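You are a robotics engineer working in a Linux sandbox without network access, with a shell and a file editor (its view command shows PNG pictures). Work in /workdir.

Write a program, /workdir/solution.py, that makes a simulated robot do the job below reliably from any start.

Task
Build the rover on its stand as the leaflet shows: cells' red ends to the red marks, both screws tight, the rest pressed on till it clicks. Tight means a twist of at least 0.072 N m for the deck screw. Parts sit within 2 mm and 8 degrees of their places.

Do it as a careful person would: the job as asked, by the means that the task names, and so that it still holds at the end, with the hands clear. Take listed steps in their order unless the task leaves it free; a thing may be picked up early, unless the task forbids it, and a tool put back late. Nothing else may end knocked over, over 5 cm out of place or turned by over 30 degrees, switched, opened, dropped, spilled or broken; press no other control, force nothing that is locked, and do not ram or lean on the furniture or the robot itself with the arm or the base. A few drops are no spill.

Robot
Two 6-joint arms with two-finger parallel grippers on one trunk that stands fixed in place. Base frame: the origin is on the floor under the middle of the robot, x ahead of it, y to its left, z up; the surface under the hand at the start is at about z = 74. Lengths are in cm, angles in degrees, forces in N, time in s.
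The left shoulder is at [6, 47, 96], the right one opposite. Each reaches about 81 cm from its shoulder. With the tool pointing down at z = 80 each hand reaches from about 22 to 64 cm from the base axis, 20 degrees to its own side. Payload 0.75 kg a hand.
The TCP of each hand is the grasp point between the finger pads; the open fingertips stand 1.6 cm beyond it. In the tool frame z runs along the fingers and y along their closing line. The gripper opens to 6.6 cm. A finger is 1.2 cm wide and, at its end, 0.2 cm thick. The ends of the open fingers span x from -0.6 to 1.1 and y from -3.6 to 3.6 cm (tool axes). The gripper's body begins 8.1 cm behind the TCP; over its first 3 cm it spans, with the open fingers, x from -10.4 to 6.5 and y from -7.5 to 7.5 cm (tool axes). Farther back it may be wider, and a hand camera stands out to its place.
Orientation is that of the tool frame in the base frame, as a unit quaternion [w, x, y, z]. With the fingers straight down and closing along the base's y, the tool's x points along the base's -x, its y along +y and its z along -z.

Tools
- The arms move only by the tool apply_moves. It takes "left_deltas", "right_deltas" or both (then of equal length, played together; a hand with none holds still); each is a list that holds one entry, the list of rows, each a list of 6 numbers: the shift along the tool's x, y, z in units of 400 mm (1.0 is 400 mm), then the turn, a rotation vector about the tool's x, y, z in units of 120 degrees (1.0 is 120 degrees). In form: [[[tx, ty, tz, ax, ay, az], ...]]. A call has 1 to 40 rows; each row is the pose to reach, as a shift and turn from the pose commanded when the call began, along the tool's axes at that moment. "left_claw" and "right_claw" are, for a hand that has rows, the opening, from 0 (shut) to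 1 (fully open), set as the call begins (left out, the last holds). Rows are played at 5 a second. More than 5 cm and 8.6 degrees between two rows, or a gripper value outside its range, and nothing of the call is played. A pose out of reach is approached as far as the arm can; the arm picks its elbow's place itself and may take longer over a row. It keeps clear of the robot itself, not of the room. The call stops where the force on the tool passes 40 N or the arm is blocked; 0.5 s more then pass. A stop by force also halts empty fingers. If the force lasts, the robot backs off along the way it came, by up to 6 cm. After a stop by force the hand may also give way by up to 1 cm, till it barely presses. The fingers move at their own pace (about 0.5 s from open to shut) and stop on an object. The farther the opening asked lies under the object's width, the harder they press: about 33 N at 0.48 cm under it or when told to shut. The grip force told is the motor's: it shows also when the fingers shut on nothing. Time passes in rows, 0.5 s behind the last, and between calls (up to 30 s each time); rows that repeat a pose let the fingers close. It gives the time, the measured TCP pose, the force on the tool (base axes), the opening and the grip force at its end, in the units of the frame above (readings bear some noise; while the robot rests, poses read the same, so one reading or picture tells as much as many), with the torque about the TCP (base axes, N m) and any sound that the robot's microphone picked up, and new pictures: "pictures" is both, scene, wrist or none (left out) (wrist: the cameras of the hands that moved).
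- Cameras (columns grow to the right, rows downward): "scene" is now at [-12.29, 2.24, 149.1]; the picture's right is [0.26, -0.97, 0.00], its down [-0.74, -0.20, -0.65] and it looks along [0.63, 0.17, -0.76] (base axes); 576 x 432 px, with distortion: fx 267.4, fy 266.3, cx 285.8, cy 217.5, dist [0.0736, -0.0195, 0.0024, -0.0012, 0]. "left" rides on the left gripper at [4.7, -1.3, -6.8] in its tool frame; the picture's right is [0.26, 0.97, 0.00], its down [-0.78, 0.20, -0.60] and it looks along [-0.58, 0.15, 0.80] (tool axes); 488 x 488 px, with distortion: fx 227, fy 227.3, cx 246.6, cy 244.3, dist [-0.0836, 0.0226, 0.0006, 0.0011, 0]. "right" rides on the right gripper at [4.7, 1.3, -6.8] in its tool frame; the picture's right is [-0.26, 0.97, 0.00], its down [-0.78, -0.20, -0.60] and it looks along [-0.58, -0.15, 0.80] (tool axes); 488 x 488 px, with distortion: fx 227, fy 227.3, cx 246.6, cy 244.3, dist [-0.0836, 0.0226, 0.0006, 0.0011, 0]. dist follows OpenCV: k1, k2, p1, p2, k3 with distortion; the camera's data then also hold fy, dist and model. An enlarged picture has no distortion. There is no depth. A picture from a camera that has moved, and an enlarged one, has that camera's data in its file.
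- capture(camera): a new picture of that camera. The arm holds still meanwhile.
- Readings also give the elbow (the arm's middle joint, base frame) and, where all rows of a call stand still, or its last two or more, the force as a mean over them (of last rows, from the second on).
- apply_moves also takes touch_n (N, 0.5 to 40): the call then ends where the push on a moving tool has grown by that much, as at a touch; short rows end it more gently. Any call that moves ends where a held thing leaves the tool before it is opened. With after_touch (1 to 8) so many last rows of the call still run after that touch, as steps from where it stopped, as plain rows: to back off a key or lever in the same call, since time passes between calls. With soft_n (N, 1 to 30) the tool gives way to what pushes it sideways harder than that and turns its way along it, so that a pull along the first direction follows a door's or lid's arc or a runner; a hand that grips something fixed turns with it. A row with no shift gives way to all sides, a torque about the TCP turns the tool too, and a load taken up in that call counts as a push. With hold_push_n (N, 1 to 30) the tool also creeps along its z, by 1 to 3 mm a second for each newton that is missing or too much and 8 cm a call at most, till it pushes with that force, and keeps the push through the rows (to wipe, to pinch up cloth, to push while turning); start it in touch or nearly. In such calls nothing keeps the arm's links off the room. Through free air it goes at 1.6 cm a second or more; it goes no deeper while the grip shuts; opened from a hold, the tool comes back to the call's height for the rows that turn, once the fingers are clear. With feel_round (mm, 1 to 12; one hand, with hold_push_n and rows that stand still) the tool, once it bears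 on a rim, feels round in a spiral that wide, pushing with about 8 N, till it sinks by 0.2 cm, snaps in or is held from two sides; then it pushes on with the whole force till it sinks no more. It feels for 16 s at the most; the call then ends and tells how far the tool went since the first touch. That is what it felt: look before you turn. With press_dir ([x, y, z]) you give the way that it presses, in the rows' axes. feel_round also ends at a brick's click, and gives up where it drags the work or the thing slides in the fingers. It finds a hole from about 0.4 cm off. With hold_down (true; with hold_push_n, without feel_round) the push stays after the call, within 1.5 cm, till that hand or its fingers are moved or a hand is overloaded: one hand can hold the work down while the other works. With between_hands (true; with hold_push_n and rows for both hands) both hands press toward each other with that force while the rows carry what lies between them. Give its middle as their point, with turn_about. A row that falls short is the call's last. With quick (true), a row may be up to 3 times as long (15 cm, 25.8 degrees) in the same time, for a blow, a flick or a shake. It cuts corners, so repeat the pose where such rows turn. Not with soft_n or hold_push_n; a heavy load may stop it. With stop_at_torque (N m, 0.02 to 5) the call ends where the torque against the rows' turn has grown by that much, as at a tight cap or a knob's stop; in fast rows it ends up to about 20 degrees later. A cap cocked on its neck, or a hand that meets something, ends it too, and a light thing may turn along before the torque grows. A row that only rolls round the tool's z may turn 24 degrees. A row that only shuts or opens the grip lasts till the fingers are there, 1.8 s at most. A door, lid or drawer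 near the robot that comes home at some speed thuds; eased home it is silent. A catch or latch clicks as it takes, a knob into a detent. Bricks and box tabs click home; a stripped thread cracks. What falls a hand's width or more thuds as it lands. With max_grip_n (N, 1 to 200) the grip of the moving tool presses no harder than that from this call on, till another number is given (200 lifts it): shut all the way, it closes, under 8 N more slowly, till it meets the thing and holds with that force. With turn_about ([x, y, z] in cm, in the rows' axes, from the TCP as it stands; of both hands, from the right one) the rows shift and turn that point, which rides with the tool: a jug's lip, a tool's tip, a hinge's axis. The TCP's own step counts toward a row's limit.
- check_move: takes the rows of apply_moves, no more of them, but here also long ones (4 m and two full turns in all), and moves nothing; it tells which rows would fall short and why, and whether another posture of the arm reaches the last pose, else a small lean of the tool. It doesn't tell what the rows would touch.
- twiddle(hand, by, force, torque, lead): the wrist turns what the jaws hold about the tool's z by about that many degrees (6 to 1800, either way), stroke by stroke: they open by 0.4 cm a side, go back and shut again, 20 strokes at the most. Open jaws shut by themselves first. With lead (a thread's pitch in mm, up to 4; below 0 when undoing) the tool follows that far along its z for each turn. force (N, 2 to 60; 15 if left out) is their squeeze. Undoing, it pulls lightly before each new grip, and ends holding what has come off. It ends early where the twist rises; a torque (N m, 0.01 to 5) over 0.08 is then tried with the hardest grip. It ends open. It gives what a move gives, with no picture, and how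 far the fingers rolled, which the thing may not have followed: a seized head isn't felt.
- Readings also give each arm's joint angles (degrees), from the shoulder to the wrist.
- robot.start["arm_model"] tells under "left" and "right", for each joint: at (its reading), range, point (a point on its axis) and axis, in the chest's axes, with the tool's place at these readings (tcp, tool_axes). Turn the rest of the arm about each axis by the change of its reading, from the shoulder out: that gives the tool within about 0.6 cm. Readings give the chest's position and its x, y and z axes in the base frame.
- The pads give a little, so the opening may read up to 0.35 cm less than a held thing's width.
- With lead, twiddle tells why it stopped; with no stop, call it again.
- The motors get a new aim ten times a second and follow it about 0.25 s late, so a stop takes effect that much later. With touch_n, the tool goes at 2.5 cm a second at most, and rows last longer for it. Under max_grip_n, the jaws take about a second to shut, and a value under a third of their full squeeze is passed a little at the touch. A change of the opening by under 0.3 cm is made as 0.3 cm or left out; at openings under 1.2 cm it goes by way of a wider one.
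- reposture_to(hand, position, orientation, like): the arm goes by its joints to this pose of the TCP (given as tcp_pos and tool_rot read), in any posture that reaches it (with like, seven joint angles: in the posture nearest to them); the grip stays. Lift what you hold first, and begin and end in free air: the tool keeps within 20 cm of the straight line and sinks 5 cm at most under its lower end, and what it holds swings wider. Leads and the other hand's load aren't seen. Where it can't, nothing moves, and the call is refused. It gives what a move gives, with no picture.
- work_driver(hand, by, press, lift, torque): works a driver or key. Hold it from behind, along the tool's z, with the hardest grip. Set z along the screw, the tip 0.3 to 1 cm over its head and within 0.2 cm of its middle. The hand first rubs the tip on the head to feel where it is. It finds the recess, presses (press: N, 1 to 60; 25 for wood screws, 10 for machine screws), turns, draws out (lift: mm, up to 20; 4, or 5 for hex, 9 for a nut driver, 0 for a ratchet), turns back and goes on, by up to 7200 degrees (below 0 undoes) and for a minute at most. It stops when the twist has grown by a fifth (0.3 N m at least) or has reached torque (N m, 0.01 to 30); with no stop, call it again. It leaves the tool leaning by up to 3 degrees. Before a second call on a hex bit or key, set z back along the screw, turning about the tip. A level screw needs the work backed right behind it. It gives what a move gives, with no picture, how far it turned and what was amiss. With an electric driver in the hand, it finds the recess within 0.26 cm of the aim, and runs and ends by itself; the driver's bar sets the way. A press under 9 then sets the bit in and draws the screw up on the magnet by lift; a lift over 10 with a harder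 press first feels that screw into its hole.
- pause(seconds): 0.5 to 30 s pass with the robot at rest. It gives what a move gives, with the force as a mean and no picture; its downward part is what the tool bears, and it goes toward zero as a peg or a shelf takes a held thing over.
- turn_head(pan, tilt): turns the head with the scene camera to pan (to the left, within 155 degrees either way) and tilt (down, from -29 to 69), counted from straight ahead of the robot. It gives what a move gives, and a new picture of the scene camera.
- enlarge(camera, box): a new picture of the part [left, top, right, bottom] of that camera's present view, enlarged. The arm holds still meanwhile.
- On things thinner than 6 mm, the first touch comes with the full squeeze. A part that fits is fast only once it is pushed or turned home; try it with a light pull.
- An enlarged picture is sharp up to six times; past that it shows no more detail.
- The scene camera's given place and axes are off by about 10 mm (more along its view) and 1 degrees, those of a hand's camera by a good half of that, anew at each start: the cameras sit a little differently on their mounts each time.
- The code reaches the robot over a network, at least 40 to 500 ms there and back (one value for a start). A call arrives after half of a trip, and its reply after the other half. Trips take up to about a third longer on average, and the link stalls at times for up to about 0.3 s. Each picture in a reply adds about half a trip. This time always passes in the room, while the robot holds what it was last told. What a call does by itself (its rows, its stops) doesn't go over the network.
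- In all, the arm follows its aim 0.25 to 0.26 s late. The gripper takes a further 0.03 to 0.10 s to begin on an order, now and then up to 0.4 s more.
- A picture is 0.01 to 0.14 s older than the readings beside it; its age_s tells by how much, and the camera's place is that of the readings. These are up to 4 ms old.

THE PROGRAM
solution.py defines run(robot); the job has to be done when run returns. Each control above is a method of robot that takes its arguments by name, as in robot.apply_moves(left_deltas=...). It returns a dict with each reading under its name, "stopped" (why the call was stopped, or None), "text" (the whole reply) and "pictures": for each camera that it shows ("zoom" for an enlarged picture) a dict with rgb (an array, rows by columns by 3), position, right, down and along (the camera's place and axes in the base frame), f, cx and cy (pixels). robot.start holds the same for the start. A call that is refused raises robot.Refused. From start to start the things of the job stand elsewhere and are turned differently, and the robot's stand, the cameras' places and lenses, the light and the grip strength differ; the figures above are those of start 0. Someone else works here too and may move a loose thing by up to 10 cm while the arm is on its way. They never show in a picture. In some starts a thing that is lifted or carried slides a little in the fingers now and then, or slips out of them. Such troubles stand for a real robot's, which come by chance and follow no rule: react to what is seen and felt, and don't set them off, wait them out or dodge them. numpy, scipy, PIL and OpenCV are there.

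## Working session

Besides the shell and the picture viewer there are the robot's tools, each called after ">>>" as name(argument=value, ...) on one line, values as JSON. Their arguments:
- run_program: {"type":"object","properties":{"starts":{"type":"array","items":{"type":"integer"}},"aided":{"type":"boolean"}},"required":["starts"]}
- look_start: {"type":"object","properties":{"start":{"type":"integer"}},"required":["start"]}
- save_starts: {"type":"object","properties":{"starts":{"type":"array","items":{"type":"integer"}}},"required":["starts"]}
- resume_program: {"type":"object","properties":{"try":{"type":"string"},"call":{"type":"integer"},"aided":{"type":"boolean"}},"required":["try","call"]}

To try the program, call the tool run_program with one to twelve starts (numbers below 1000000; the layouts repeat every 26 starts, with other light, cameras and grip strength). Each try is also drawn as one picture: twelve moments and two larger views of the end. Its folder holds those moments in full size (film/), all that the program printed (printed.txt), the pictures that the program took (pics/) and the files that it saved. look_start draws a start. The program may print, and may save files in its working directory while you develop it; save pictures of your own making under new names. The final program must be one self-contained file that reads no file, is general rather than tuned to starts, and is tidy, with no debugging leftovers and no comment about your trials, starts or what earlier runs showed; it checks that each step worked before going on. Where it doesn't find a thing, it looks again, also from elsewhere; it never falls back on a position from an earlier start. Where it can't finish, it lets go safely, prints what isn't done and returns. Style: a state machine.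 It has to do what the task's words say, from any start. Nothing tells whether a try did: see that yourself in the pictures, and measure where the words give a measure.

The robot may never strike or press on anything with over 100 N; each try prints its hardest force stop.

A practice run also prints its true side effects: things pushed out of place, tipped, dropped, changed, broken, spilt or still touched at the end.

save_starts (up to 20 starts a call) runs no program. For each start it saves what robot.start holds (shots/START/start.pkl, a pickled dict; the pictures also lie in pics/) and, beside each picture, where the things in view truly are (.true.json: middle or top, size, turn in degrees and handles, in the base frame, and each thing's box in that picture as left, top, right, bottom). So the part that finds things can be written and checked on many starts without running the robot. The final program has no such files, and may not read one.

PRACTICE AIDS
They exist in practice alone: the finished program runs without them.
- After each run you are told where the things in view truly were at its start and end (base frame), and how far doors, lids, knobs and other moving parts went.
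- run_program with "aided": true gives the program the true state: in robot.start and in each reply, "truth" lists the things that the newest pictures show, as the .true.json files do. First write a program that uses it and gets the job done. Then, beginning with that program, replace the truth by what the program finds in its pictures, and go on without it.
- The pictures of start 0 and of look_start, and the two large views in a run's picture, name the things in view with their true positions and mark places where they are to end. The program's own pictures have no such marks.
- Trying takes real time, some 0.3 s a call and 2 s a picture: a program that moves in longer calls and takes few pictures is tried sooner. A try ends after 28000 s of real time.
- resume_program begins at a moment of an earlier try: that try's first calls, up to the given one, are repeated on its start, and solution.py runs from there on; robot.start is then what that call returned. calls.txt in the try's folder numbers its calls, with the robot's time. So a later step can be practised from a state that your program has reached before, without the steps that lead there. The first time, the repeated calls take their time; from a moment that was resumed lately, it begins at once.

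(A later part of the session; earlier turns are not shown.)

```bash
cd /workdir && cat src/h_job.py
```

```text
# ---------------------------------------------------------------- the job

MEDIUM, CREEP = (1.2, 4.0), (0.3, 2.0)
PUSHES, MOST_FORCE = (8, 13, 16, 20, 24, 27), 35  # N
DRIVING_PUSHES = (4, 8, 12, 12, 12, 12, 15, 15, 15)
STIRS = (0.07, 0.13, 0.19)  # cm
PATIENCE = 10  # failures in a row


class Search:
    """Where, across its way, a fit may really be; every try that catches makes its surroundings less likely."""

    PLACES = np.array(list(itertools.product(np.linspace(-0.4, 0.4, 41), repeat=2)))

    def __init__(self, way, scale=1.0):
        self.across, self.scale = normals(way), scale
        self.chances = (1 + (self.PLACES ** 2).sum(1) / 0.16 ** 2) ** -2

    def best(self):
        return self.scale * self.PLACES[ndimage.gaussian_filter(self.chances.reshape(41, 41), 3).argmax()] @ self.across

    def missed(self, offset):
        self.chances *= 1 - 0.6 * np.exp(-((self.PLACES - self.across @ offset / self.scale) ** 2).sum(1) / 0.16 ** 2)


class Job:
    """A state machine: each state is a method that does one step, checks it, and gives the next state."""

    def __init__(self, robot):
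        self.robot, self.bench, self.todo = robot, Bench(robot), list(SEATS)
        self.arm, self.plan, self.failures, self.shunned = self.bench.arms[0], None, 0, []
        self.last_seen, self.sought, self.undone, self.grip_width = {}, [], [], 0
        self.slack_screws, self.mirages, self.placed = [], [], None
        self.watches, self.rounds, self.retries, self.hidden = 0, 0, 0, None

    def run(self, state=None):
        state = state or self.survey
        while state:
            try:
                state = state()
            except (Trouble, self.robot.Refused, ValueError, IndexError) as trouble:
                print(f"{state.__name__}: {trouble}")
                self.failures += 1
                state = self.recover if self.failures < PATIENCE + 3 else self.abandon if self.failures < PATIENCE + 5 else None
        self.undone += ["a screw is not tight"] * len(self.slack_screws)
        if self.bench.driver and self.bench.driver.perched:
            self.undone.append("the driver is not back in its holder")
        for line in self.undone + [f"the {seat.kind} is not fitted" for seat in self.todo]:
            print("Not done:", line)

    def use(self, arm):
        """Makes an arm the one at work; the other is parked."""
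        self.bench.park(arm.partner)
        self.arm = arm
        return arm

    def face(self, point, distances):
        """Brings the nearer hand's camera to bear on a point. Gives the arm, or None if neither can do that."""
        bench = self.bench
        for arm in sorted(bench.arms, key=lambda arm: norm(SHOULDER[arm.hand] - point) + 15 * arm.parked):
            if len(bench.viewpoints(arm, point, distances)):
                bench.go_and_face(self.use(arm), point, distances)
                return arm
        return None

    def lose(self, part):
        self.last_seen[part.kind] = part.centre
        self.bench.loose = [other for other in self.bench.loose if other is not part]

    def survey(self):
        bench = self.bench
        for arm in bench.arms:
            bench.park(arm)
        self.robot.turn_head(pan=0, tilt=52)
        view = bench.overview()
        bench.find_station(view)
        bench.survey(view)
        return self.calibrate

    def calibrate(self):
        """Each arm learns its errors from views of its fingers and of the chassis, then checks the parts on its side."""
        bench = self.bench
        for arm in bench.arms:
            self.use(arm)
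            for opening in (FULL_OPENING, 3.5, 2.0):
                arm.set_opening(opening)
                bench.see_fingers(arm)
            arm.set_opening(FULL_OPENING)
            middle = bench.rover[:3, 3]
            bench.go_and_face(arm, middle, (14, 18))
            postures, visited = bench.viewpoints(arm, middle, (9, 13)), []
            for _ in range(10):
                if bench.see_rover(arm):
                    visited.append(arm.joints)
                if len(visited) == 6:
                    break
                apart = np.linalg.norm(postures[:, None] - np.array(visited + [arm.joints]), axis=2).min(1)
                best = (np.minimum(apart, 80) - 0.2 * np.linalg.norm(postures - arm.joints, axis=1)).argmax()
                bench.go(arm, postures[best])
                postures = np.delete(postures, best, 0)
            if len(visited) < 3:
                raise Trouble(f"the {arm.hand} hand's camera does not show the chassis")
            self.inspect([part for part in bench.loose if (part.centre[1] > 0) == (arm.hand == "left")], arm)
        bench.fixtures[:3], bench.calibrated = bench.body(), True
        return self.choose

    def inspect(self, parts, arm=None):
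        """Takes a close look at parts, and strikes off those that aren't there."""
        bench, distances = self.bench, (10, 14, 18)
        while parts := [part for part in parts if not part.inspected and part in bench.loose]:
            part = min(parts, key=lambda part: norm(part.centre - self.arm.tips()[:3, 3]))
            if arm and len(bench.viewpoints(arm, part.centre, distances)):
                bench.go_and_face(arm, part.centre, distances)
            elif arm or not self.face(part.centre, distances):
                self.lose(part)
                continue
            for other in parts:
                x, y, z = apply(inv(self.arm.eye()), other.centre)
                if other is part or (np.hypot(x, y) < 0.7 * z and z < 24):
                    bench.see_part(self.arm, other, 2.5)
            if not part.inspected:
                self.lose(part)

    def later_obstacles(self, part):
        """What will be on the bench when a part's turn comes."""
        bench, kinds = self.bench, [seat.kind for seat in self.todo]
        earlier = self.todo[:kinds.index(part.kind) + kinds.count(part.kind) - 1]
        gone = [other for other in bench.loose if other.kind in kinds[:kinds.index(part.kind)]]
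        return bench.things(gone) + [Thing(seat.kind, bench.rover @ seat.pose) for seat in earlier]

    def choose(self):
        """Decides what comes next: to find a missing part, to shift one that will be hard to get at, or to fit one."""
        self.rounds += 1
        hopeless = self.failures >= PATIENCE or self.rounds > 4 * PATIENCE
        if self.arm.load is self.bench.driver:
            if hopeless or self.retries < 0:
                return self.return_driver
            return self.lay_driver if self.hidden else self.drive if self.slack_screws else self.return_driver
        if hopeless or not self.todo:
            return self.take_driver if self.bench.driver.perched and not hopeless else self.finish
        if self.placed:
            return self.check
        bench, seat = self.bench, self.todo[0]
        if self.slack_screws and seat.kind != "screw" and self.failures < PATIENCE - 2:
            return self.take_driver
        self.inspect(bench.loose)
        for kind in (other.kind for other in self.todo):
            if bench.missing(kind) > 0 and (kind == seat.kind or kind not in self.sought):
                self.sought.append(kind)
                return self.hunt
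        for part in bench.loose:
            if not part.vetted and part.shifts < 2 and part.kind in (other.kind for other in self.todo):
                cost = pick_cost(bench, part, self.later_obstacles(part))
                if cost > AWKWARD:
                    self.plan = shift_plan(bench, part)
                    if self.plan.cost + 2 < cost:
                        return self.pick
                part.vetted = True
        parts = [part for part in bench.loose if part.kind == seat.kind]
        parts = [part for part in parts if part.perched] or parts
        self.plan = best_plan(bench, parts, seat, self.shunned)
        if (self.plan.cost == np.inf or self.failures > 3) and hidden_by_driver(bench, parts[0]):
            self.hidden, parts[0].vetted = parts[0], False
            return self.take_driver
        if self.plan.cost == np.inf:
            self.mirages += [parts[0].centre] * (self.failures % 3 > 0)
            self.lose(parts[0])
            raise Trouble(f"there is no way to bring the {seat.kind} to its place")
        return self.pick

    def hunt(self):
        """Looks for a missing part: where it was last, then from the head, then all over the table with the hands."""
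        bench, kind = self.bench, self.sought[-1]

        def confirmed(candidates):
            for part in candidates:
                known = self.mirages + [other.centre for other in bench.loose if other.kind == kind]
                if any(norm(part.centre - place) < 1.5 for place in known):
                    continue
                bench.loose.append(part)
                self.inspect([part])
                if part in bench.loose:
                    return True
            return False

        def scan(place):
            arm = self.face(place, (14, 18))
            if not arm:
                return False
            view = arm.camera.look(arm.eye(), place[None], 11)
            return (confirmed(bench.candidates(view, kind, 2, RESTS[kind], 0.55, arm.fingers()))
                    or confirmed(bench.perched_candidates(view, kind, arm.fingers())))

        def from_the_head():
            for arm in bench.arms:
                bench.park(arm)
            return confirmed(bench.candidates(bench.overview(), kind, 3, RESTS[kind], 0.5))

        last = self.last_seen.get(kind, apply(bench.rover, 10 * EY)) * [1, 1, 0] + (TABLE_TOP + 2) * EZ
        grid = np.array(list(itertools.product(range(26, 72, 14), range(-63, 64, 14), [TABLE_TOP + 1])), float)
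        grid = sorted(grid[bench.inside(grid) > -8], key=lambda place: norm(place - last))
        if scan(last) or from_the_head() or any(map(scan, grid)):
            self.sought = [other for other in self.sought if other != kind]
        elif kind == self.todo[0].kind:
            self.mirages = []
            raise Trouble(f"the {kind} is nowhere to be seen")
        return self.choose

    def touch_table(self, tips):
        """Lowers the fingertips from near a pose onto the table, and learns their height from that."""
        arm = self.arm
        down = shift(0, 0, -over_table(tips, arm.opening)) @ tips
        arm.slide(shift(0, 0, -0.15) @ down, CREEP, free=False)
        arm.push(down, 0 * EZ, -3 * EZ, np.zeros(3), 2)
        note('  touch', over_table(arm.tips(), arm.opening).round(2))
        arm.touches(lambda state: arm.tips(None, state), np.zeros(3), -EZ, over_table(arm.tips(), arm.opening))

    def pick(self):
        bench, plan, arm, part = self.bench, self.plan, self.use(self.plan.arm), self.plan.part
        tips = part.pose @ plan.pick
        self.shunned.append(plan.grasp)
        bench.go(arm, arm.solve(backed(tips, way_in(tips))), plan.opening)
        part.inspected = False
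        for share in (0.35, 0):
            if not bench.see_part(arm, part, 0.8) and not part.inspected:
                raise Trouble(f"the {part.kind} is not where it was")
            tips = part.pose @ plan.pick
            arm.slide(backed(tips, share * way_in(tips)), MEDIUM if share else SLOW)
        if norm((tips - arm.tips())[:3, 3]) > 0.9:
            raise Trouble(f"the hand can't get at the {part.kind}")
        arm.settle(tips, (0.1, 1))
        slippery = part.kind == "screw" or (part.kind in ROUND and not plan.width)
        for _ in range(3 if slippery and over_table(tips, arm.opening) < 0.4 else 0):
            self.touch_table(tips)
            bench.see_part(arm, part, 0.5)
            tips = part.pose @ plan.pick
            note('  off', (tips - arm.tips())[:3, 3])
            if abs((tips - arm.tips())[:2, 3] @ unit(tips[:2, 0])) < 0.15:
                break
            arm.slide(shift(0, 0, 0.4) @ arm.tips())
            arm.settle(shift(0, 0, 0.15) @ tips)
        part.inspected = False
        arm.grip(firmly=bool(plan.width))
        if part.perched and arm.opening < 0.1:
            self.mirages.append(part.centre)
            self.lose(part)
        if not (-0.4 < arm.opening - plan.width < 0.15 if plan.width else arm.opening > 0.15):
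            raise Trouble(f"the grip on the {part.kind} is {arm.opening} cm wide, which doesn't fit")
        self.shunned.pop()
        arm.carry(part, shift(*(inv(arm.tips()) @ tips)[:3, 3] * [1, 0, 1]) @ inv(plan.grasp))
        self.grip_width, self.retries = arm.opening, 1
        bench.loose.remove(part)
        arm.slide(shift(0, 0, 2.5) @ arm.tips(), (0.8, 3))
        return self.carry if plan.width else self.set_down

    def sees_load(self):
        """Finds how the part sits in the fingers, where it may have slid. False if that doesn't show."""
        return any(self.bench.see_load(self.arm, doubts) for doubts in (GRIP_DOUBTS, SLID_DOUBTS))

    def see_load(self):
        if not self.sees_load():
            raise Trouble(f"the {self.arm.load.kind} can't be made out in the fingers")

    def carry(self):
        """Brings the part over its goal; if the way it is held doesn't allow for that goal, another is planned."""
        bench, arm, seat = self.bench, self.arm, self.todo[0]

        def lead_in():
            return bench.rover[:3, :3] @ seat.way * (seat.stroke + 1.5) if self.plan.direct else -2.5 * EZ

        self.sees_load()
        self.watches = 0
        for _ in range(3):
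            tips = self.plan.goal @ inv(arm.held())
            if hand_costs(arm, tips, arm.opening + RELEASE_SLACK, bench.things(), lead_in(), HELD_GIVE, RELEASE_SLACK) == np.inf:
                self.shunned.append(self.plan.grasp)
                self.plan = best_plan(bench, [arm.load], seat, self.shunned)
                if self.plan.cost == np.inf:
                    raise Trouble(f"the {seat.kind}, as it is held, can't be brought anywhere")
            if not self.plan.direct:
                return self.set_down
            before = arm.held()
            bench.go(arm, arm.solve(backed(self.plan.goal @ inv(before), lead_in())))
            if not self.sees_load():
                return self.watch
            if path_lengths(np.array([before, arm.held()]), 0.3, 4)[0] < 1:
                return self.insert
        raise Trouble(f"the {seat.kind} does not stay put in the fingers")

    def release(self, slack):
        """Opens the fingers a little and draws the hand back."""
        arm = self.arm
        arm.relax()
        if arm.shut and arm.opening > 0.2:
            arm.set_opening(arm.opening + slack + 0.1)
        arm.carry(None)
        tips = arm.tips()
        arm.slide(backed(tips, way_in(tips)), MEDIUM)

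    def set_down(self):
        """Puts the part down on the table."""
        bench, arm, part, plan = self.bench, self.arm, self.arm.load, self.plan
        bench.go(arm, arm.solve(shift(0, 0, 2.5) @ plan.goal @ inv(arm.held())))
        if plan.width:
            self.sees_load()
        arm.slide(shift(0, 0, -0.05) @ plan.goal @ inv(arm.held()), free=False)
< truncated lines 309-490 >
...rm.held()), bench.rover[:3, :3] @ seat.way * (seat.stroke + 0.6)))
        self.look_at_rover(arm, apply(goal, arm.load.shape.hull))
        seen = self.sees_load()
        arm.carry(arm.load, arm.held(), WATCH_DOUBTS if seen else np.maximum(WATCH_DOUBTS, SLID_DOUBTS))
        if not self.watch_load(apply(arm.tips() @ arm.held(), arm.load.shape.hull)) and not seen:
            raise Trouble(f"the {seat.kind} can't be made out in the fingers")
        self.ease_off()
        return self.insert

    def shows_in_place(self, part):
        """Whether the camera of the hand at work shows a part at the next seat."""
        bench, goal = self.bench, self.bench.rover @ self.todo[0].pose
        view = self.look_at_rover(self.arm, apply(goal, part.shape.hull))
        fit = locate(view, part.shape, [goal], 0.7, (0.15, 0.15, 0.15, 3, 3, 3),
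                     bench.hiding(self.arm) + drawn(bench.things([part])))
        note('  check', fit and (round(fit.score, 2), log6(inv(goal) @ fit.pose)))
        if not fit or fit.score < 0.45:
            return False
        found = untwisted(part.kind, fit.pose, goal)
        moved_by = np.linalg.norm(apply(found, part.shape.hull) - apply(goal, part.shape.hull), axis=1)
        if part.kind != "screw" and not self.todo[0].clicks:
            return moved_by.max() < 0.42
        return moved_by.mean() < 0.3 or path_lengths(np.array([goal, fit.pose]), 0.45, max(8, 14 / part.shape.radius))[0] < 1

    def check(self):
        """Looks whether the part that was put in is in its place; if that doesn't show, looks again from elsewhere."""
        part = self.placed
        if norm(self.arm.tips()[:3, 3] - part.centre) > 11 or not self.shows_in_place(part):
            self.ease_off()
            if not self.face(part.centre, (9, 12)) or not self.shows_in_place(part):
                self.placed, part.inspected = None, False
                raise Trouble(f"the {part.kind} is not in its place")
        return self.poke if self.todo[0].clicks else self.advance

    def press_home(self, seat):
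        """Presses on a part that is in its seat with shut fingertips. True if it clicks."""
        bench, way = self.bench, self.bench.rover[:3, :3] @ seat.way
        for spot in seat.pokes:
            self.ease_off()
            spot = apply(bench.rover @ seat.pose, np.array(spot))
            arm, tips = poking_pose(bench, seat, spot)
            if arm:
                bench.go(self.use(arm), arm.solve(backed(tips, 2 * way)), seat.span)
                if seat.tips_rover:
                    self.steady(tips, spot, seat.burden)
                arm.heard = ""
                self.land(arm, backed(tips, 0.15 * way) if seat.span else tips, way)
                if seat.span:
                    arm.settle(backed(tips, 0.15 * way), (0.045, 0.5))
                    arm.set_opening(0)
                self.poking = tips
                self.press(seat, tips, apply(inv(tips), spot))
                arm.relax()
                arm.set_opening(seat.span)
                arm.slide(backed(tips, 2.5 * way), MEDIUM)
                if "snap" in arm.heard:
                    return True
        return False

    def poke(self):
        """Presses the part home; if it won't click, it is taken out and put in anew."""
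        seat = self.todo[0]
        if not self.press_home(seat):
            if self.failures < PATIENCE // 2:
                self.shunned.append(self.plan.grasp)
                self.placed.inspected, self.placed = False, None
                raise Trouble(f"the {seat.kind} has not clicked")
            self.undone.append(f"the {seat.kind} has not clicked")
        return self.advance

    def mend(self):
        """Presses the nearest part home again, as something has popped out of its catch."""
        fitted = [seat for seat in SEATS if seat.clicks and seat not in self.todo]
        seat = min(fitted, key=lambda seat: norm((seat.pose - self.todo[0].pose)[:3, 3]), default=None)
        if seat and not self.press_home(seat):
            self.undone.append(f"the {seat.kind} may have come loose")
        return self.check

    def advance(self):
        seat = self.todo.pop(0)
        self.bench.loose.remove(self.placed)
        self.bench.add_to_rover(Thing(seat.kind, self.bench.rover @ seat.pose))
        self.slack_screws += self.bench.fitted[-1:] if seat.kind == "screw" else []
        self.failures, self.rounds, self.shunned, self.placed = 0, 0, [], None
        self.ease_off()
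        return self.choose

    def take_driver(self):
        """Takes the driver out of its holder, or from where it was laid."""
        bench, driver = self.bench, self.bench.driver
        arm = self.face(driver.centre, (16, 20))
        if not arm or not bench.see_part(arm, driver, 2.5):
            raise Trouble("the driver is not where it was")
        bench.see_part(arm, bench.holder, 1.0)
        arm, grasp = driver_grasp(bench, [screw.pose[:3, 3] for screw in self.slack_screws], self.hidden)
        tips = driver.pose @ grasp
        bench.go(self.use(arm), arm.solve(backed(tips, 2 * way_in(tips))), FULL_OPENING)
        for share in (1, 0):
            if not bench.see_part(arm, driver, 1.0):
                raise Trouble("the driver is not where it was")
            bench.see_part(arm, bench.holder, 1.0)
            tips = driver.pose @ grasp
            arm.slide(backed(tips, share * way_in(tips)), MEDIUM)
        arm.settle(tips, (0.1, 1))
        arm.set_opening(0)
        if abs(arm.opening - DRIVER_WIDTH) > 0.4:
            raise Trouble(f"the grip on the driver is {arm.opening} cm wide, which doesn't fit")
        arm.carry(driver, inv(grasp))
        arm.weight, self.grip_width, self.retries = DRIVER_WEIGHT, arm.opening, 2
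        bench.fixtures.remove(driver)
        bench.driver_home = bench.driver_home if driver.perched else driver.pose
        arm.slide(shift(0, 0, DRIVER_LIFT) @ arm.tips(), (0.8, 3))
        return self.choose

    def lay_driver(self):
        """Lays the driver on the table for the time being, as it keeps the hands from a part where it stands."""
        bench, arm, driver = self.bench, self.arm, self.bench.driver
        goal, cost = laying_pose(bench, arm, inv(arm.held()), self.hidden)
        if cost == np.inf:
            raise Trouble("there is no place to lay the driver")
        bench.go(arm, arm.solve(shift(0, 0, 3) @ goal @ inv(arm.held())))
        self.see_driver()
        arm.slide(shift(0, 0, -0.1) @ goal @ inv(arm.held()), CREEP, free=False)
        driver.pose, driver.perched, arm.weight, self.hidden = goal, True, 0.0, None
        self.release(FULL_OPENING)
        bench.fixtures.append(driver)
        bench.see_part(arm, driver, 1.5)
        return self.choose

    def see_driver(self):
        """Finds how the driver sits in the fingers."""
        self.see_load()
        self.arm.carry(self.arm.load, self.arm.held(), GRIP_DOUBTS)
        self.bench.see_bit(self.arm)

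    def draw_bit(self, rise):
        """Draws the bit up out of a screw's head; while it is wedged there, wriggles it under a light pull."""
        arm, start = self.arm, self.arm.tips()
        arm.relax()
        for radius in 2 * STIRS:
            arm.stir(shift(0, 0, 0.2) @ start, arm.held()[:3, 3], radius * normals(EZ), 8 * radius * EZ, 5 * EZ)
            note('  draw', radius, (arm.tips() - start)[:3, 3], arm.force)
            if (arm.tips() - start)[2, 3] > 0.3:
                break
        arm.slide(shift(0, 0, rise) @ start, free=False)
        note('  drawn', rise, (arm.tips() - start)[:3, 3], arm.force)

    def drive(self):
        """Sets the bit in a screw's head and presses, which starts the driver, till its clutch clicks."""
        bench, arm, screw = self.bench, self.arm, self.slack_screws[0]
        head = apply(screw.pose, 0.41 * EZ)
        self.see_driver()
        goal, cost = driving_pose(bench, arm, inv(arm.held()), head, arm.joints)
        if cost == np.inf:
            self.retries = 0
            raise Trouble("the driver, as it is held, can't be brought to the screw")

        def tips(height):
            return shift(*aside + height * EZ) @ goal @ inv(arm.held())

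        def height():
            return (arm.tips() @ arm.held())[2, 3] - head[2]

        aside = bench.random.normal(0, 0.04 * self.failures, 3) * [1, 1, 0]
        bench.go(arm, arm.solve(tips(1.3)))
        arm.shaken(bench.rover[:3, 3])
        bench.see_rover(arm)
        self.see_driver()
        arm.settle(tips(1.0), (0.15, 0.7))
        self.watch_load(np.array([head, head + 3 * EZ]))
        self.steady(tips(-0.9), head, -13 * EZ)
        arm.settle(tips(0.35), (0.05, 0.5))
        arm.heard = ""
        try:
            arm.slide(tips(-0.6 if screw.driven else -0.2), CREEP, free=False)
            for before, force in zip((0,) + DRIVING_PUSHES, DRIVING_PUSHES):
                clicked = "click" in arm.heard
                arm.push(tips(np.clip(height(), -1.0, 0)), -before * EZ, -force * EZ, arm.held()[:3, 3])
                report(self, force, goal)
                if clicked:
                    break
        finally:
            screw.driven |= height() < -0.5
            if "click" in arm.heard and height() < -0.1:
                screw.pose = shift(0, 0, -SCREW_RISE) @ screw.pose
                self.slack_screws.remove(screw)
                self.failures, self.retries = 0, 2
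        self.draw_bit(1.3 - height())
        self.ease_off()
        if screw in self.slack_screws:
            raise Trouble("the driver has not tightened the screw")
        return self.choose

    def return_driver(self):
        """Stands the driver back in its holder."""
        bench, arm, driver, holder = self.bench, self.arm, self.bench.driver, self.bench.holder
        depth = holder.shape.high[2] - IN_HOLDER[2, 3]

        def look():
            self.see_driver()
            bench.see_part(arm, holder, 1.0)
            goal[:3, 3] = (holder.pose @ IN_HOLDER)[:3, 3]

        goal = bench.driver_home.copy()
        self.see_driver()
        bench.go(arm, arm.solve(shift(0, 0, depth + 1.5) @ goal @ inv(arm.held())))
        look()
        if next(self.lower(goal, -EZ, depth, look, Search(-EZ, 2.5), 10), None) is None:
            raise Trouble("the driver does not go into its holder")
        driver.pose, driver.perched, arm.weight, self.hidden = goal, False, 0.0, None
        self.release(FULL_OPENING)
        bench.fixtures.append(driver)
        if not bench.see_part(arm, driver, 1.0):
            self.undone.append("the driver does not seem to stand in its holder")
        return self.choose

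    def recover(self):
        """Gets the arms into a known state, clear of things."""
        bench, arm = self.bench, self.arm
        for some in bench.arms:
            if some is arm or not some.in_step:
                with contextlib.suppress(self.robot.Refused):
                    some.renew_aim()
        if arm.load and arm.opening < max(self.grip_width - 0.6, 0.12):
            arm.load.pose = arm.tips() @ arm.held()
            self.lose(arm.load)
            arm.carry(None)
        if arm.load is bench.driver and norm((arm.tips() @ arm.held() - bench.rover)[:3, 3]) < 9:
            self.draw_bit(2.2)
        elif arm.load and bench.room(arm, arm.joints) < 0.5:
            arm.slide(shift(0, 0, 2) @ arm.tips())
        elif not arm.load and bench.fitted and bench.room(arm, arm.joints) < 1.5:
            self.release(PICK_SLACK)
        self.ease_off()
        if bench.askew is not None and self.failures < PATIENCE:
            return self.reseat
        self.retries -= 1
        if arm.load and arm.load is not bench.driver:
            if self.plan.width and self.retries >= 0 and self.failures < PATIENCE:
                return self.carry
            self.shunned.append(inv(arm.held()))
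            self.plan = Shift(bench, arm.load, arm)
            if self.plan.cost < np.inf:
                return self.set_down
            raise Trouble(f"there is no place to put the {arm.load.kind} down")
        return self.choose if bench.calibrated or self.failures >= PATIENCE else self.survey

    def reseat(self):
        """Drags the rover off the fence of its stand, on which it has come to ride."""
        bench, tipped, self.bench.askew = self.bench, self.bench.askew, None
        self.retries += 1
        homes = holding_spots(bench)
        downhill, spots = unit(tipped[:3, 2] * [1, 1, 0]), apply(tipped @ inv(bench.rover), homes)
        ways = (homes - spots) * [1, 1, 0] + 0.35 * downhill
        if self.arm.load:
            bench.go(self.arm, self.arm.solve(shift(0, 0, 4) @ self.arm.tips()))
        else:
            bench.park(self.arm)
        things = bench.things() + obstacles(self.arm, self.arm.joints) * bool(self.arm.load)
        _, arm, tips, best = pressing_pose([arm for arm in bench.arms if not arm.load], homes,
                                           0.3 * (spots.mean(0) - spots) @ downhill - 3 * np.linalg.norm(ways, axis=1), -EZ, things)
        if not arm:
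            raise Trouble("there is no way to set the rover straight")
        tips = shift(*spots[best] - homes[best]) @ tips
        bench.go(arm, arm.solve(backed(tips, -2 * EZ)), 0)
        arm.settle(backed(tips, -0.8 * EZ), (0.1, 1))
        arm.slide(tips, CREEP, free=False)
        arm.push(tips, 0 * EZ, -7 * EZ, np.zeros(3))
        goal, way = shift(*ways[best]) @ arm.tips(), unit(ways[best])
        for pull in (3, 6, 9, 12):
            arm.slide(goal, CREEP, free=False, yields=arm.yielding(arm.joints, pull * way - 7 * EZ))
            note('  drag', (arm.tips() - tips)[:3, 3], ways[best], downhill, apply(inv(bench.rover), tips[:3, 3]), log6(inv(bench.rover) @ tipped))
            if (goal - arm.tips())[:3, 3] @ way < 0.1:
                break
        arm.relax()
        arm.slide(shift(0, 0, 2) @ arm.tips(), MEDIUM)
        self.look_at_rover(arm, apply(bench.rover, bench.built.hull))
        return self.recover

    def finish(self):
        """Makes sure that the rover sits straight on its stand, and takes the hands away."""
        bench = self.bench
        if self.failures < PATIENCE and self.face(bench.rover[:3, 3], (16, 20)):
            self.look_at_rover(self.arm, apply(bench.rover, bench.built.hull))
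        for arm in bench.arms:
            bench.park(arm)

    def abandon(self):
        """The last resort: lowers the load onto whatever lies below it, and lets go."""
        arm = self.arm
        if arm.load:
            arm.renew_aim()
            below = np.array([shift(0, 0, -drop) @ arm.tips() for drop in np.arange(0, 50, 0.2)])
            joints = arm.solve(below)
            free = (joint_margin(joints) > 0) & (self.bench.room(arm, np.nan_to_num(joints)) > 0)
            arm.slide(below[free.argmin()], MEDIUM, free=False)
            self.release(FULL_OPENING)
        return self.finish


def run(robot):
    Job(robot).run()
```

```bash
cd /workdir && sed -n 305,495p src/h_job.py
```

```text
        bench.go(arm, arm.solve(shift(0, 0, 2.5) @ plan.goal @ inv(arm.held())))
        if plan.width:
            self.sees_load()
        arm.slide(shift(0, 0, -0.05) @ plan.goal @ inv(arm.held()), free=False)
        note('  down', (arm.tips() @ arm.held() - plan.goal)[2, 3].round(2))
        if (arm.tips() @ arm.held() - plan.goal)[2, 3] > 0.6 and self.failures < PATIENCE // 2:
            bench.add_lump(shift(*apply(plan.goal, part.shape.centre)), 3, 3)
            self.retries = 0
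            raise Trouble(f"something lies where the {part.kind} was to be put")
        part.pose = laid(part.kind, arm.tips() @ arm.held())
        part.perched, part.vetted, part.shifts = False, bool(plan.width), part.shifts + (not plan.width)
        bench.loose.append(part)
        self.release(PICK_SLACK)
        bench.see_part(arm, part, 1.5)
        return self.choose

    def look_at_rover(self, arm, points):
        """Finds the rover anew, which may have slid on its stand, in a close view of some points. Gives the view."""
        bench, view = self.bench, arm.camera.look(arm.eye(), points, 2.5)
        arm.shaken(bench.rover[:3, 3])
        if not bench.see_rover(arm, view) and not bench.see_rover(arm):
            raise Trouble("the rover can't be made out")
        view.eye = arm.eye()
        return view

    def land(self, arm, tips, way):
        """Sets shut fingertips on the rover, from a little way off."""
        self.look_at_rover(arm, apply(self.bench.rover, self.bench.built.hull))
        arm.settle(backed(tips, 0.8 * way), (0.1, 1))
        arm.slide(tips, CREEP, free=False)

    def steady(self, tips, place, force):
        """Has the other hand hold the rover down, which would tip on its stand when pressed at a place. True if it does."""
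        bench, arm, helper = self.bench, self.arm, self.arm.partner
        hold, firmness = holding_pose(bench, arm, [arm.tips(), tips], arm.opening + RELEASE_SLACK, place, force)
        note('  hold', round(firmness), firmness and apply(inv(bench.rover), hold[:3, 3]), firmness and round(angle_between(hold[:3, 2], -EZ)))
        if hold is None or self.failures >= 6:
            return False
        bench.go(helper, helper.solve(backed(hold, -2 * EZ)), 0)
        self.land(helper, hold, -EZ)
        helper.bear_down(hold, firmness)
        return True

    def lift_off(self):
        """Lifts the hand that held the rover down."""
        helper = self.arm.partner
        if not helper.parked and self.bench.room(helper, helper.joints) < 1:
            helper.relax()
            helper.slide(shift(0, 0, 2) @ helper.tips(), MEDIUM)

    def ease_off(self):
        self.lift_off()
        self.bench.park(self.arm.partner)

    def press(self, seat, tips, point, play=np.inf):
        """Pushes harder and harder on a point of the fingertips' frame, and rocks the part, till there is a sound.

        The push leans against any drift to the side. False if a light one leaves the point short by more than some play."""
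        arm, rover = self.arm, self.bench.rover[:3, :3]
        way, pivot, start = rover @ seat.way, apply(tips, point), apply(arm.tips(), point)
        force = PUSHES[0] * rover @ seat.thrust
        arm.push(tips, 0 * force, force, point)
        report(self, PUSHES[0])
        if "snap" not in arm.heard and (pivot - apply(arm.tips(), point)) @ way > play:
            return False
        felt = 0
        for size in PUSHES[1:]:
            size = size if felt < MOST_FORCE - 5 else force @ way
            for rock in [0 * EZ] + (seat.rocks(size) + [0 * EZ] if size > PUSHES[1] else []):
                drift, felt = apply(arm.tips(), point) - start, max(felt, norm(arm.force))
                if "snap" in arm.heard or "pop" in arm.heard or norm(drift) > 0.7 or felt > MOST_FORCE:
                    return True
                before, force = force, size * rover @ seat.thrust - np.clip(20 * (drift - way * (drift @ way)), -4, 4)
                arm.push(nudged(tips, pivot, np.r_[0, 0, 0, rover @ rock]), before, force, point, 2 if rock.any() else 4)
                if "snap" in arm.heard or not rock.any(): report(self, size)
            felt = max(felt, norm(arm.force))
        return True

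    def lower(self, goal, way, stroke, look, search, tries):
        """Lowers the load along a way into a fit. Where it catches, stirs it round; then lifts it, looks and tries again.

        Yields the pose meant for the fingertips whenever the load seems to have gone in."""
        arm, kind = self.arm, self.arm.load.kind
        middle = arm.load.shape.bounds.mean((0, 1)) * (kind != "driver")

        def tips(short):
            return shift(*aside - way * short) @ goal @ inv(arm.held())

        def carried(state):
            return arm.tips(None, state) @ arm.held(state)

        def offset():
            return apply(carried(arm.state), middle) - apply(goal, middle)

        def gap():
            return -offset() @ way * ("snap" not in arm.heard)

        def advance(short):
            arm.slide(tips(short), CREEP, free=False)
            if not short and kind not in ("screw", "cell"):
                arm.push(tips(0), way * 0, way * 3, apply(arm.held(), middle), 2)
            for _ in range(2):
                if kind == "cell" and abs((offset() - aside) @ goal[:3, 0]) > 0.06:
                    arm.slide(tips(short), CREEP, free=False)
            report(self, round(short, 2), goal)

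        stages = [(stroke - past, stroke - past + lag) for past, lag in ((0.45, 0.25), (1.2, 0.5)) if stroke > past + 0.1]
        stages.append((0, max(0.25, 0.12 * stroke)))
        for _ in range(tries):
            aside, stirs = search.best(), [] if kind in ("screw", "driver") else list(STIRS)
            search.missed(aside)
            arm.slide(tips(stroke + 0.35))
            look()
            arm.settle(tips(stroke + 0.3), (0.045, 0.5))
            report(self, f'aim {(100 * self.bench.rover[:3, :3].T @ aside).round().astype(int)}', goal)
            for short, caught in stages:
                advance(short)
                while (before := gap()) > caught and stirs:
                    radius = stirs.pop(0)
                    arm.stir(tips(before), apply(arm.held(), middle), radius * normals(way), 10 * radius * way, 3 * way)
                    report(self, f'stir{radius}', goal)
                    if gap() < before - 0.15:
                        aside = offset() - way * (offset() @ way)
                        advance(short)
                if gap() > caught:
                    break
            else:
                yield tips(0)
            left = gap()
            arm.relax()
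            if abs(left - stroke) < 0.3:
                arm.touches(carried, middle, way, left - stroke)
            arm.slide(shift(*way * (gap() - stroke - 0.4)) @ arm.tips())

    def insert(self):
        """Brings the part into its seat, presses it home if it is one that clicks, and lets go."""
        bench, arm, part, seat, goal = self.bench, self.arm, self.arm.load, self.todo[0], self.plan.goal
        look = functools.partial(self.look_at_rover, arm, apply(goal, part.shape.hull))
        self.look_at_rover(arm, apply(bench.rover, bench.built.hull))
        firm = not seat.tips_rover or self.steady(goal @ inv(arm.held()), apply(goal, seat.spot), seat.burden)
        arm.heard = ""
        for tips in self.lower(goal, bench.rover[:3, :3] @ seat.way, seat.stroke, look,
                               Search(bench.rover[:3, :3] @ seat.way), 2 + self.watches):
            if seat.span or not (seat.clicks and firm) or self.press(seat, tips, apply(arm.held(), seat.spot), 0.2):
                break
        else:
            if self.watches < 2:
                return self.watch
            self.retries = 0
            raise Trouble(f"the {part.kind} does not go into its place")
        part.pose, part.perched, self.placed = bench.rover @ seat.pose, True, part
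        bench.loose.append(part)
        self.release(RELEASE_SLACK)
        if arm.heard.rfind("snap") > arm.heard.rfind("pop"):
            return self.advance
        return self.mend if "pop" in arm.heard and "snap" not in arm.heard else self.check

    def watch_load(self, points):
        """Has the other hand's camera look at some points of the load from two sides. Gives from how many it saw them."""
        bench, arm, helper, middle = self.bench, self.arm, self.arm.partner, points.mean(0)
        self.lift_off()
        postures = bench.viewpoints(helper, middle, (5, 8, 11), (20, 40, 55, 70))
        sights, seen_from = unit((helper.tips(postures) @ helper.mount)[:, :3, 3] - middle), []
        in_the_way = gaps(obstacles(arm, arm.joints)[:1] + bench.fitted, middle + np.arange(2, 14.0)[:, None, None] * sights)
        costs = 3 * abs(sights[:, 2] - 0.5) + 2 * ramp(0.3 - in_the_way).sum(0) + 0.3 * bench.random.random(len(postures))
        for _ in range(min(4, len(postures))):
            alike = sum(abs(unit(sights[:, :2]) @ side) for side in seen_from)
            best = (costs + 2 * alike + np.linalg.norm(postures - helper.joints, axis=1) / 300).argmin()
            costs += np.exp(-np.linalg.norm(sights - sights[best], axis=1) / 0.2)
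            bench.go(helper, postures[best])
            view = helper.camera.look(helper.eye(), points, 3)
            helper.shaken(bench.rover[:3, 3])
            if bench.see_rover(helper) and bench.see_rover(helper, view):
                view.eye = helper.eye()
                before = arm.tips() @ arm.held()
                seen_from += [unit(sights[best, :2])] if bench.watch_load(arm, view) else []
                note('  watch', len(seen_from), (step_to(before, arm.tips() @ arm.held(), apply(inv(before), middle)).reshape(2, 3) @ bench.rover[:3, :3]).ravel(), sights[best] @ bench.rover[:3, :3])
            if len(seen_from) == 2:
                break
        return len(seen_from)

    def watch(self):
        """Finds with the other hand's camera where the part really is: its own sees poorly how far off it is."""
        bench, arm, seat, goal = self.bench, self.arm, self.todo[0], self.plan.goal
        self.watches += 1
        arm.slide(backed(goal @ inv(arm.held()), bench.rover[:3, :3] @ seat.way * (seat.stroke + 0.6)))
        self.look_at_rover(arm, apply(goal, arm.load.shape.hull))
        seen = self.sees_load()
        arm.carry(arm.load, arm.held(), WATCH_DOUBTS if seen else np.maximum(WATCH_DOUBTS, SLID_DOUBTS))
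        if not self.watch_load(apply(arm.tips() @ arm.held(), arm.load.shape.hull)) and not seen:
            raise Trouble(f"the {seat.kind} can't be made out in the fingers")
```

```bash
cd /workdir && sed -n 1,290p src/g_plan.py
```

```text
# ---------------------------------------------------------------- planning how to handle a part

class Seat:
    """Where a part belongs on the rover, and how it gets there: along a way, of which the stroke lies in the fit.

    It is pressed at a spot of its frame, or poked at some; with a span, the fingers open that far and grip it there anew.
    If the fit leaves no room for the fingers, the part drops the last bit."""

    def __init__(self, kind, t, stroke, spot, way=-EZ, lean=(0, 0, 0), drop=0.0, pokes=None, span=0):
        self.kind, self.pose, self.stroke, self.way, self.thrust = kind, t, stroke, way, way + lean
        self.goal, self.spot, self.pokes = shift(*-drop * way) @ t, np.array(spot, float), pokes or [spot]
        self.span = span
        self.clicks = kind not in ("motor", "cell", "deck", "screw")
        self.tips_rover = kind in ("motor", "clip", "bumper", "deck", "screw", "antenna", "wheel")
        self.burden = self.thrust * (19 if self.clicks else 8)  # N

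    def rocks(self, force):
        """Turns that help the part home. One that is pressed from the side is not rocked in a way that lifts its mate."""
        sizes = abs(self.pose[:3, :3]) @ (SHAPES[self.kind].high - SHAPES[self.kind].low)
        return [sign * axis * np.clip(14 / abs(sizes @ np.cross(axis, self.way)), 1.3, force / 4.5)
                for axis in ((EX, EY) if self.way[2] else (EZ,)) for sign in (-1, 1)]


SEATS = [Seat("motor", shift(3.6, 3.975, 1.125), 0.8, (0, 0.2, 1.125)),
         Seat("motor", shift(-3.6, 3.975, 1.125) @ spin(0, 180, 0), 0.8, (0, 0.2, -1.125)),
         *[Seat("clip", shift(3.6 * side, 2.2, 0), 2.3, (0, 0, 2.7), lean=(0, -0.1, 0), pokes=[(0, 0, 2.7), (0.5 * side, 0, 2.7)])
           for side in (1, -1)],
         Seat("cell", shift(0, -1.0, 0.925) @ spin(0, 0, 180), 0.4, (0, 0, 0.925), drop=0.45),
         Seat("cell", shift(0, -4.1, 0.925), 0.4, (0, 0, 0.925), drop=0.45),
         Seat("bumper", shift(0, -6.4, 0), 0.95, (0, -0.6, 0.6), lean=(0, 0.15, 0), span=1.4),
         Seat("deck", shift(0, 0, DECK_TOP), 0.85, (0, 0.5, 0)),
         *[Seat("screw", shift(x, y, DECK_TOP + SCREW_RISE), 0.8, (0, 0, 0.41)) for x, y in SCREW_HOLES],
         Seat("controller", shift(0, 0.89, DECK_TOP), 0.6, (0, 0, 1.17), lean=(0, -0.05, 0)),
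         Seat("shield", shift(0, 0.6, DECK_TOP + 1.0), 0.6, (0, 0, 1.8), lean=(0, -0.05, 0)),
         Seat("sonar", shift(0, -4.89, DECK_TOP), 0.7, (0, 0.13, 3.12), lean=(0, 0.15, 0)),
         Seat("antenna", shift(0, 5.08, DECK_TOP), 0.8, (0, 0, 6.0)),
         Seat("red dome", shift(2, -3.1, DECK_TOP), 0.7, (0, 0, 2.0)),
         Seat("green dome", shift(-2, -3.1, DECK_TOP), 0.7, (0, 0, 2.0)),
         *[Seat("wheel", spin(0, 90 - 90 * side, 0) @ shift(5.55, 5.95, 1.125 * side), 1.1, (1.88, 0, 0), -side * EX,
                (0, 0, -0.25)) for side in (1, -1)]]

# Spots of parts, in their frames, on which a hand can hold the rover down.
HOLDS = {"chassis": [(x, y, 0) for x in (-4.35, 4.35) for y in (-3.7, -2.5, -0.8, 0.3)],
         "deck": [(x, y, 0) for x, y in ((-0.7, -2.5), (0.7, -2.5), (0, -2.9), (-1.6, -1.7), (1.6, -1.7), (0, -0.2))],
         "shield": [(0, -0.35, 1.8)]}

# For each kind: the middle of a grip, the line on which the fingers close, the width there, and how poor a grip it is.
DOME_GRIPS = [((0, 0, 1.1), EX, 1.3, 0), ((0, 0, 1.0), EZ, 2.0, 1.5)]
GRIPS = {
    "motor": [((0, y, z), EX, 1.87, abs(y - 0.1)) for y in (0.1, 0.8, -1.6) for z in (0.35, -0.35)]
    + [((0, 0.1, 0), EZ, 2.25, 0.5)],
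    "clip": [((0, 0, 1.9), EX, 3.4, 0), ((0, 0, 2.45), EY, 1.2, 0.3)] + [((x, 0, 1.35), EZ, 2.7, 1.5) for x in (-1.5, 1.5)],
    "cell": [((x, 0, 0), EY, 1.85, 0.5 * abs(x)) for x in (0, -1, 1, -2.2, 2.2)],
    "bumper": [((x, -1.27, 1.2), EY, 0.625, 1) for x in (-0.17, 0.17, -2.4, 2.4)]
    + [((x, -0.44, 0.7), EY, 2.28, 0) for x in (-4.2, 4.2)] + [((x, 0.1, 0.7), EX, 1.4, 0.7) for x in (-4.2, 4.2)],
    "deck": [((0, y, -0.3), EX, 5.79, 0.5 * abs(y - 0.3)) for y in (0.3, -1.2, 1.8, -3.5, 4.1)],
    "screw": [((0, 0, 0.2), EX, 0.9, 0), ((0, 0, -0.43), EZ, 1.68, 2.5)],
    "controller": [((0, y, 0.65), EX, 3.8, 0.6 * abs(y)) for y in (0, -1.5, 1.5)] + [((0, 0, 0.65), EY, 5.6, 0.7)],
    "shield": [((0, 0, 0.75), EX, 3.4, 0), ((0, 0, 1.1), EY, 3.52, 0.3)],
    "sonar": [((0, 0, 0.6), EX, 2.78, 0), ((0, 0.13, 1.9), EX, 4.5, 0.4), ((0, 0.13, 1.56), EZ, 3.12, 1.5)],
    "red dome": DOME_GRIPS, "green dome": DOME_GRIPS,
    "antenna": [((0, 0, 1.1), EX, 1.57, 0), ((0, 0, 2.7), EX, 0.55, 3)],
    "wheel": [((0.93, 0, 0), EY, 5.2, 0), ((0.94, 0, 1.3), EX, 1.88, 1.0)]}
BITES = ((0, 0.25, 0), (0, 0.55, 0.2), (0, 0.02, 0.8), (0.25, 0.2, 0.5), (-0.25, 0.2, 0.5))  # sideways, deep, how poor
ROLLING = ("cell", "antenna", "red dome", "green dome")  # these shoot out of a shallow bite
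SIGHT = unit((-4.4, 0, 8.5))  # from a hand's camera to its fingertips, in their frame
PICK_SLACK, RELEASE_SLACK, HELD_GIVE, APPROACH = 1.1, 0.5, 0.12, 4.0
RELAY_COST, AWKWARD, STRAY_FORCE, STRAY_SLOPE = 5.0, 9.0, 3.5, 0.25
DRIVER_WIDTH, DRIVER_LIFT, DRIVER_WEIGHT = 4.2, 7.5, 3.0


def symmetries(kind):
    if kind in ROUND:
        return np.array([spin(*ROUND[kind] * angle) for angle in range(0, 360, 15)])
    return np.array([spin(0, 0, angle) for angle in ((0, 180) if kind in ("clip", "shield") else (0,))])


class Grasps:
    """Ways to hold a kind of part, as poses of the fingertips in the part's frame.

    Each has a width, a cost, and a depth by which the fingers may seem to cut into other things."""

    def __init__(self, kind, poses, widths, costs, gives):
        self.kind, self.poses, self.widths, self.costs, self.gives = kind, poses, widths, costs, gives

    def around(self, t):
        """The poses (symmetry, grasp) of the fingertips on a part at a pose."""
        return t @ symmetries(self.kind)[:, None] @ self.poses

    def with_that_of(self, arm):
        return Grasps(self.kind, np.vstack([self.poses, inv(arm.held())[None]]), np.r_[self.widths, arm.opening + 0.1],
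                      np.r_[self.costs, 0], np.r_[self.gives, HELD_GIVE])

    def likeness(self, grasp):
        """How alike each of the grasps is to another, from 0 to 1."""
        apart = np.linalg.norm(self.poses[:, :3, 3] - grasp[:3, 3], axis=1)
        return np.exp(-apart - 3 * np.linalg.norm(self.poses[:, :3, 2] - grasp[:3, 2], axis=1))


@functools.cache
def grasps_of(kind):
    found = []
    for middle, across, width, poor in GRIPS[kind]:
        base = pose(np.c_[np.roll(across, -1), across, np.roll(across, 1)], middle)
        for flip, angle, (side, deep, worse) in itertools.product((0, 180), range(0, 360, 10), BITES):
            tips = base @ spin(0, angle, 0) @ spin(0, 0, flip) @ shift(side, 0, deep)
            if kind in ROLLING and not across @ ROUND[kind]:
                worse += 2.5 * ramp(1 - (deep + 0.5 * abs(tips[:3, 2] @ ROUND[kind])) / 0.25)
            found.append((tips, width, poor + worse, 0.03))
    columns = [np.array(column) for column in zip(*found)]
    if kind in ("screw", "antenna"):  # seen along their axes, these don't show how they sit
        columns[2] += 3 * ramp((abs(columns[0][:, 2, :3] @ SIGHT) - 0.7) / 0.25)
    keep = gaps([Thing(kind, np.eye(4))], *hand_spheres(columns[0], columns[1] + 0.1)).min(1) > -0.03
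    return Grasps(kind, *[column[keep] for column in columns])


def way_in(tips):
    """The way on which fingertips come down to their poses: half along the fingers, half from above."""
    return APPROACH * unit(tips[..., :3, 2] - EZ)


def backed(tips, way):
    out = tips.copy()
    out[..., :3, 3] -= way
    return out


def over_table(tips, opening):
    """How high the lowest corner of the fingertips is over the table."""
    return tips[..., 2, 3] - 0.5 * abs(tips[..., 2, 0]) - (opening / 2 + 0.15) * abs(tips[..., 2, 1]) - TABLE_TOP


def shortfall(room, wanted, weight):
    return np.where(room < 0, np.inf, weight * ramp(1 - room / wanted) ** 2)


def hand_costs(arm, tips, openings, things, lead_in, gives=0.03, slack=0.0):
    """How awkward it is for an arm to work at poses (..., 4, 4) of its fingertips; infinite where it can't.

    The hand comes and goes on its usual way, and also on a lead-in, with the fingers closer by the slack."""
    shape, tips = tips.shape[:-2], tips.reshape(-1, 4, 4)
    openings, gives = (np.broadcast_to(values, shape).ravel() for values in (openings, gives))
    if len(tips) > 5000:
        halves = zip(*(np.array_split(values, 2) for values in (tips, openings, gives)))
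        return np.concatenate([hand_costs(arm, t, wide, things, lead_in, give, slack) for t, wide, give in halves]).reshape(shape)
    costs = np.full(len(tips), np.inf)
    lowest = over_table(tips, openings) + gives
    body = (tips[:, 2, :3] @ HAND_SPHERES[:, :3].T - HAND_SPHERES[:, 3]).min(1) + tips[:, 2, 3] - TABLE_TOP
    live = np.nonzero((lowest > 0) & (body > 0))[0]
    ways = [way_in(tips[live]), np.broadcast_to(lead_in, (len(live), 3))]
    joints = arm.solve(np.array([tips[live]] + [backed(tips[live], way) for way in ways]))
    margin = joint_margin(joints).min(0)
    found = (shortfall(margin, 12, 3) + shortfall(margin, 4, 8) + shortfall(lowest[live], 0.2, 1.5)
             + shortfall(body[live] - 0.4, 1.7, 4) + 0.6 * (1 + tips[live, 2, 2])
             + 4 * ramp((0.8 - tips[live, 2, :3] @ unit(arm.mount[:3, 3])) / 0.5) ** 2)
    if things:
        some = np.nonzero(found < np.inf)[0]
        room = np.inf
        for way, closer in zip(ways, (0, slack)):
            centres, radii = arm.spheres(joints[0, some], openings[live[some]] - closer, False)
            for share in (0, 0.2, 0.5, 1):
                room = np.minimum(room, gaps(things, centres - way[some, None] * share, radii))
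        found[some] += (shortfall(room[:, radii == 0].min(1) + gives[live[some]], 0.4, 5)
                        + shortfall(room[:, radii > 0].min(1) - 0.2, 1.9, 7))
    costs[live] = found
    return costs.reshape(shape)


def easiest(arms, tips, openings, penalties, things, lead_in=-2.5 * EZ):
    """Of many poses of the fingertips the least awkward one for any of some arms, as cost, arm and index."""
    best, (openings, penalties) = (np.inf, None, None), np.broadcast_arrays(openings, penalties, tips[:, 0, 0])[:2]
    for arm in arms:
        costs = hand_costs(arm, tips, openings, (), lead_in) + penalties
        for some in np.array_split(np.argsort(costs), len(costs) // 300 + 1):
            if costs[some[0]] >= best[0]:
                break
            found = hand_costs(arm, tips[some], openings[some], things, lead_in) + penalties[some]
            if found.min() < best[0]:
                best = found.min(), arm, some[found.argmin()]
    return best


class Options:
    """For each arm and grasp, the cheapest of some variants of a pose of the fingertips.

    Obstacles are taken into account only for those that come into question."""

    def __init__(self, bench, tips, openings, penalties, gives, things, lead_in=-2.5 * EZ, slack=0.0):
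        self.bench, self.tips, self.things, self.lead_in, self.slack = bench, tips, things, lead_in, slack
        self.openings, self.penalties, self.gives = (np.broadcast_to(values, tips.shape[:2]) for values in (
            np.minimum(openings, FULL_OPENING), penalties, gives))
        self.all = np.array([hand_costs(arm, tips, self.openings, (), lead_in, gives) for arm in bench.arms]) + penalties
        self.costs, self.checked, self.extra = self.all.min(1), np.zeros(self.all.shape, bool), np.zeros(self.all.shape)

    def check(self, side, grasp, rest):
        """Whether the best variant of a grasp was checked already; if not, the most promising options now are."""
        if self.checked[side, self.all[side, :, grasp].argmin(), grasp]:
            return True
        promise = np.where(self.checked[side], np.inf, self.all[side] + rest)
        promise[self.all[side, :, grasp].argmin(), grasp] = -1
        order = np.argsort(promise.ravel())[:60]
        some = np.unravel_index(order[promise.ravel()[order] < np.inf], promise.shape)
        self.all[side][some] = self.penalties[some] + self.extra[side][some] + hand_costs(
            self.bench.arms[side], self.tips[some], self.openings[some], self.things, self.lead_in, self.gives[some],
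            self.slack)
        self.checked[side][some], self.costs = True, self.all.min(1)
        return False

    def disfavour(self, side, tips, cost):
        """Gives an extra cost to the options with an arm's fingertips near a pose. False if they had it already."""
        alike = np.linalg.norm((self.tips - tips)[..., :3, :] * [1, 1, 1, 0.3], axis=(2, 3)) < 0.6
        more = np.maximum(cost * alike - self.extra[side], 0)
        self.extra[side] += more
        self.all[side] += more
        self.costs = self.all.min(1)
        return more.any()

    def chosen(self, side, grasp):
        variant = self.all[side, :, grasp].argmin()
        return self.tips[variant, grasp], self.openings[variant, grasp]


def pick_options(bench, part, grasps, shunned, things):
    """The grasps on a lying part, also askew: it then turns into line as the fingers close."""
    straight = grasps.around(part.pose)
    tips, askew = [], np.repeat([0, -12, 12, -24, 24], len(straight))[:, None]
    for angle in askew[::len(straight), 0]:
        tips.append(straight.copy())
        tips[-1][..., :3, :3] = turn(0, 0, angle) @ straight[..., :3, :3]
    tips = np.concatenate(tips)
    penalties = grasps.costs + abs(askew) / 6 + 8 * tips[..., 2, 1] ** 2 + 2 * sum(map(grasps.likeness, shunned))
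    return Options(bench, tips, grasps.widths + PICK_SLACK + abs(askew) * (0.02 + 0.008 * grasps.widths), penalties,
                   grasps.gives, things)


def pick_cost(bench, part, things):
    """How awkward it is to get any proper grasp on a part among things."""
    options = pick_options(bench, part, grasps_of(part.kind), (), things)
    while options.costs.min() < np.inf and not options.check(*np.unravel_index(options.costs.argmin(), options.costs.shape), 0):
        pass
    return options.costs.min()


def holding_options(bench, arm, grasps):
    """The one option of an arm that holds a part already, by the last of the grasps."""
    options = Options(bench, grasps.around(arm.tips() @ arm.held())[:1], arm.opening, np.inf, 0, ())
    options.checked[:], options.costs[bench.arms.index(arm), -1] = True, 0
    return options


def free_places(bench, part, count):
    """Places on the table that are well clear of everything else, spread out and near to the arms."""
    places = np.array(list(itertools.product(np.arange(24, 56.0), np.arange(-50, 51.0), [TABLE_TOP + 0.6])))
    places = places[bench.inside(places) > 0.5 * part.shape.radius - 2]
    room = gaps(bench.things([part]), places, most=7.0)
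    chosen = []
    while len(chosen) < count and len(places):
        best = (room - 0.05 * places[:, 0] - 0.03 * abs(places[:, 1])).argmax()
        chosen.append(places[best] - 0.6 * EZ)
        apart = np.linalg.norm(places - places[best], axis=1) > 8
        places, room = places[apart], room[apart]
    return chosen


class Plan:
    """The next move with a part: to its seat if one grasp will do for that, else to a place on the table."""

    def __init__(self, bench, part, seat, relays, shunned):
        self.part, self.cost, grasps = part, np.inf, grasps_of(part.kind)
        holder = next((arm for arm in bench.arms if arm.load is part), None)
        grasps = grasps.with_that_of(holder) if holder else grasps
        self.picks = (holding_options(bench, holder, grasps) if holder
                      else pick_options(bench, part, grasps, shunned, bench.things()))
        penalties = 2 * grasps.costs + 4 * sum(map(grasps.likeness, shunned))
        self.stops = [Options(bench, grasps.around(bench.rover @ seat.goal), grasps.widths + RELEASE_SLACK, penalties,
                              grasps.gives, bench.things([part]), bench.rover[:3, :3] @ seat.way * (seat.stroke + 1.5),
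                              RELEASE_SLACK)]
        if relays:
            self.add_stops(bench, grasps)
        for _ in range(300):
            moves = self.cheapest()
            if not moves or (all([options.check(side, grasp, rest) for options, side, grasp, rest in moves])
                             and self.leaves_room(bench, seat, *moves[-1][1:3])):
                break
        else:
            return
        if moves:
            (_, side, grasp, rest), (stop, *_) = moves[:2]
```

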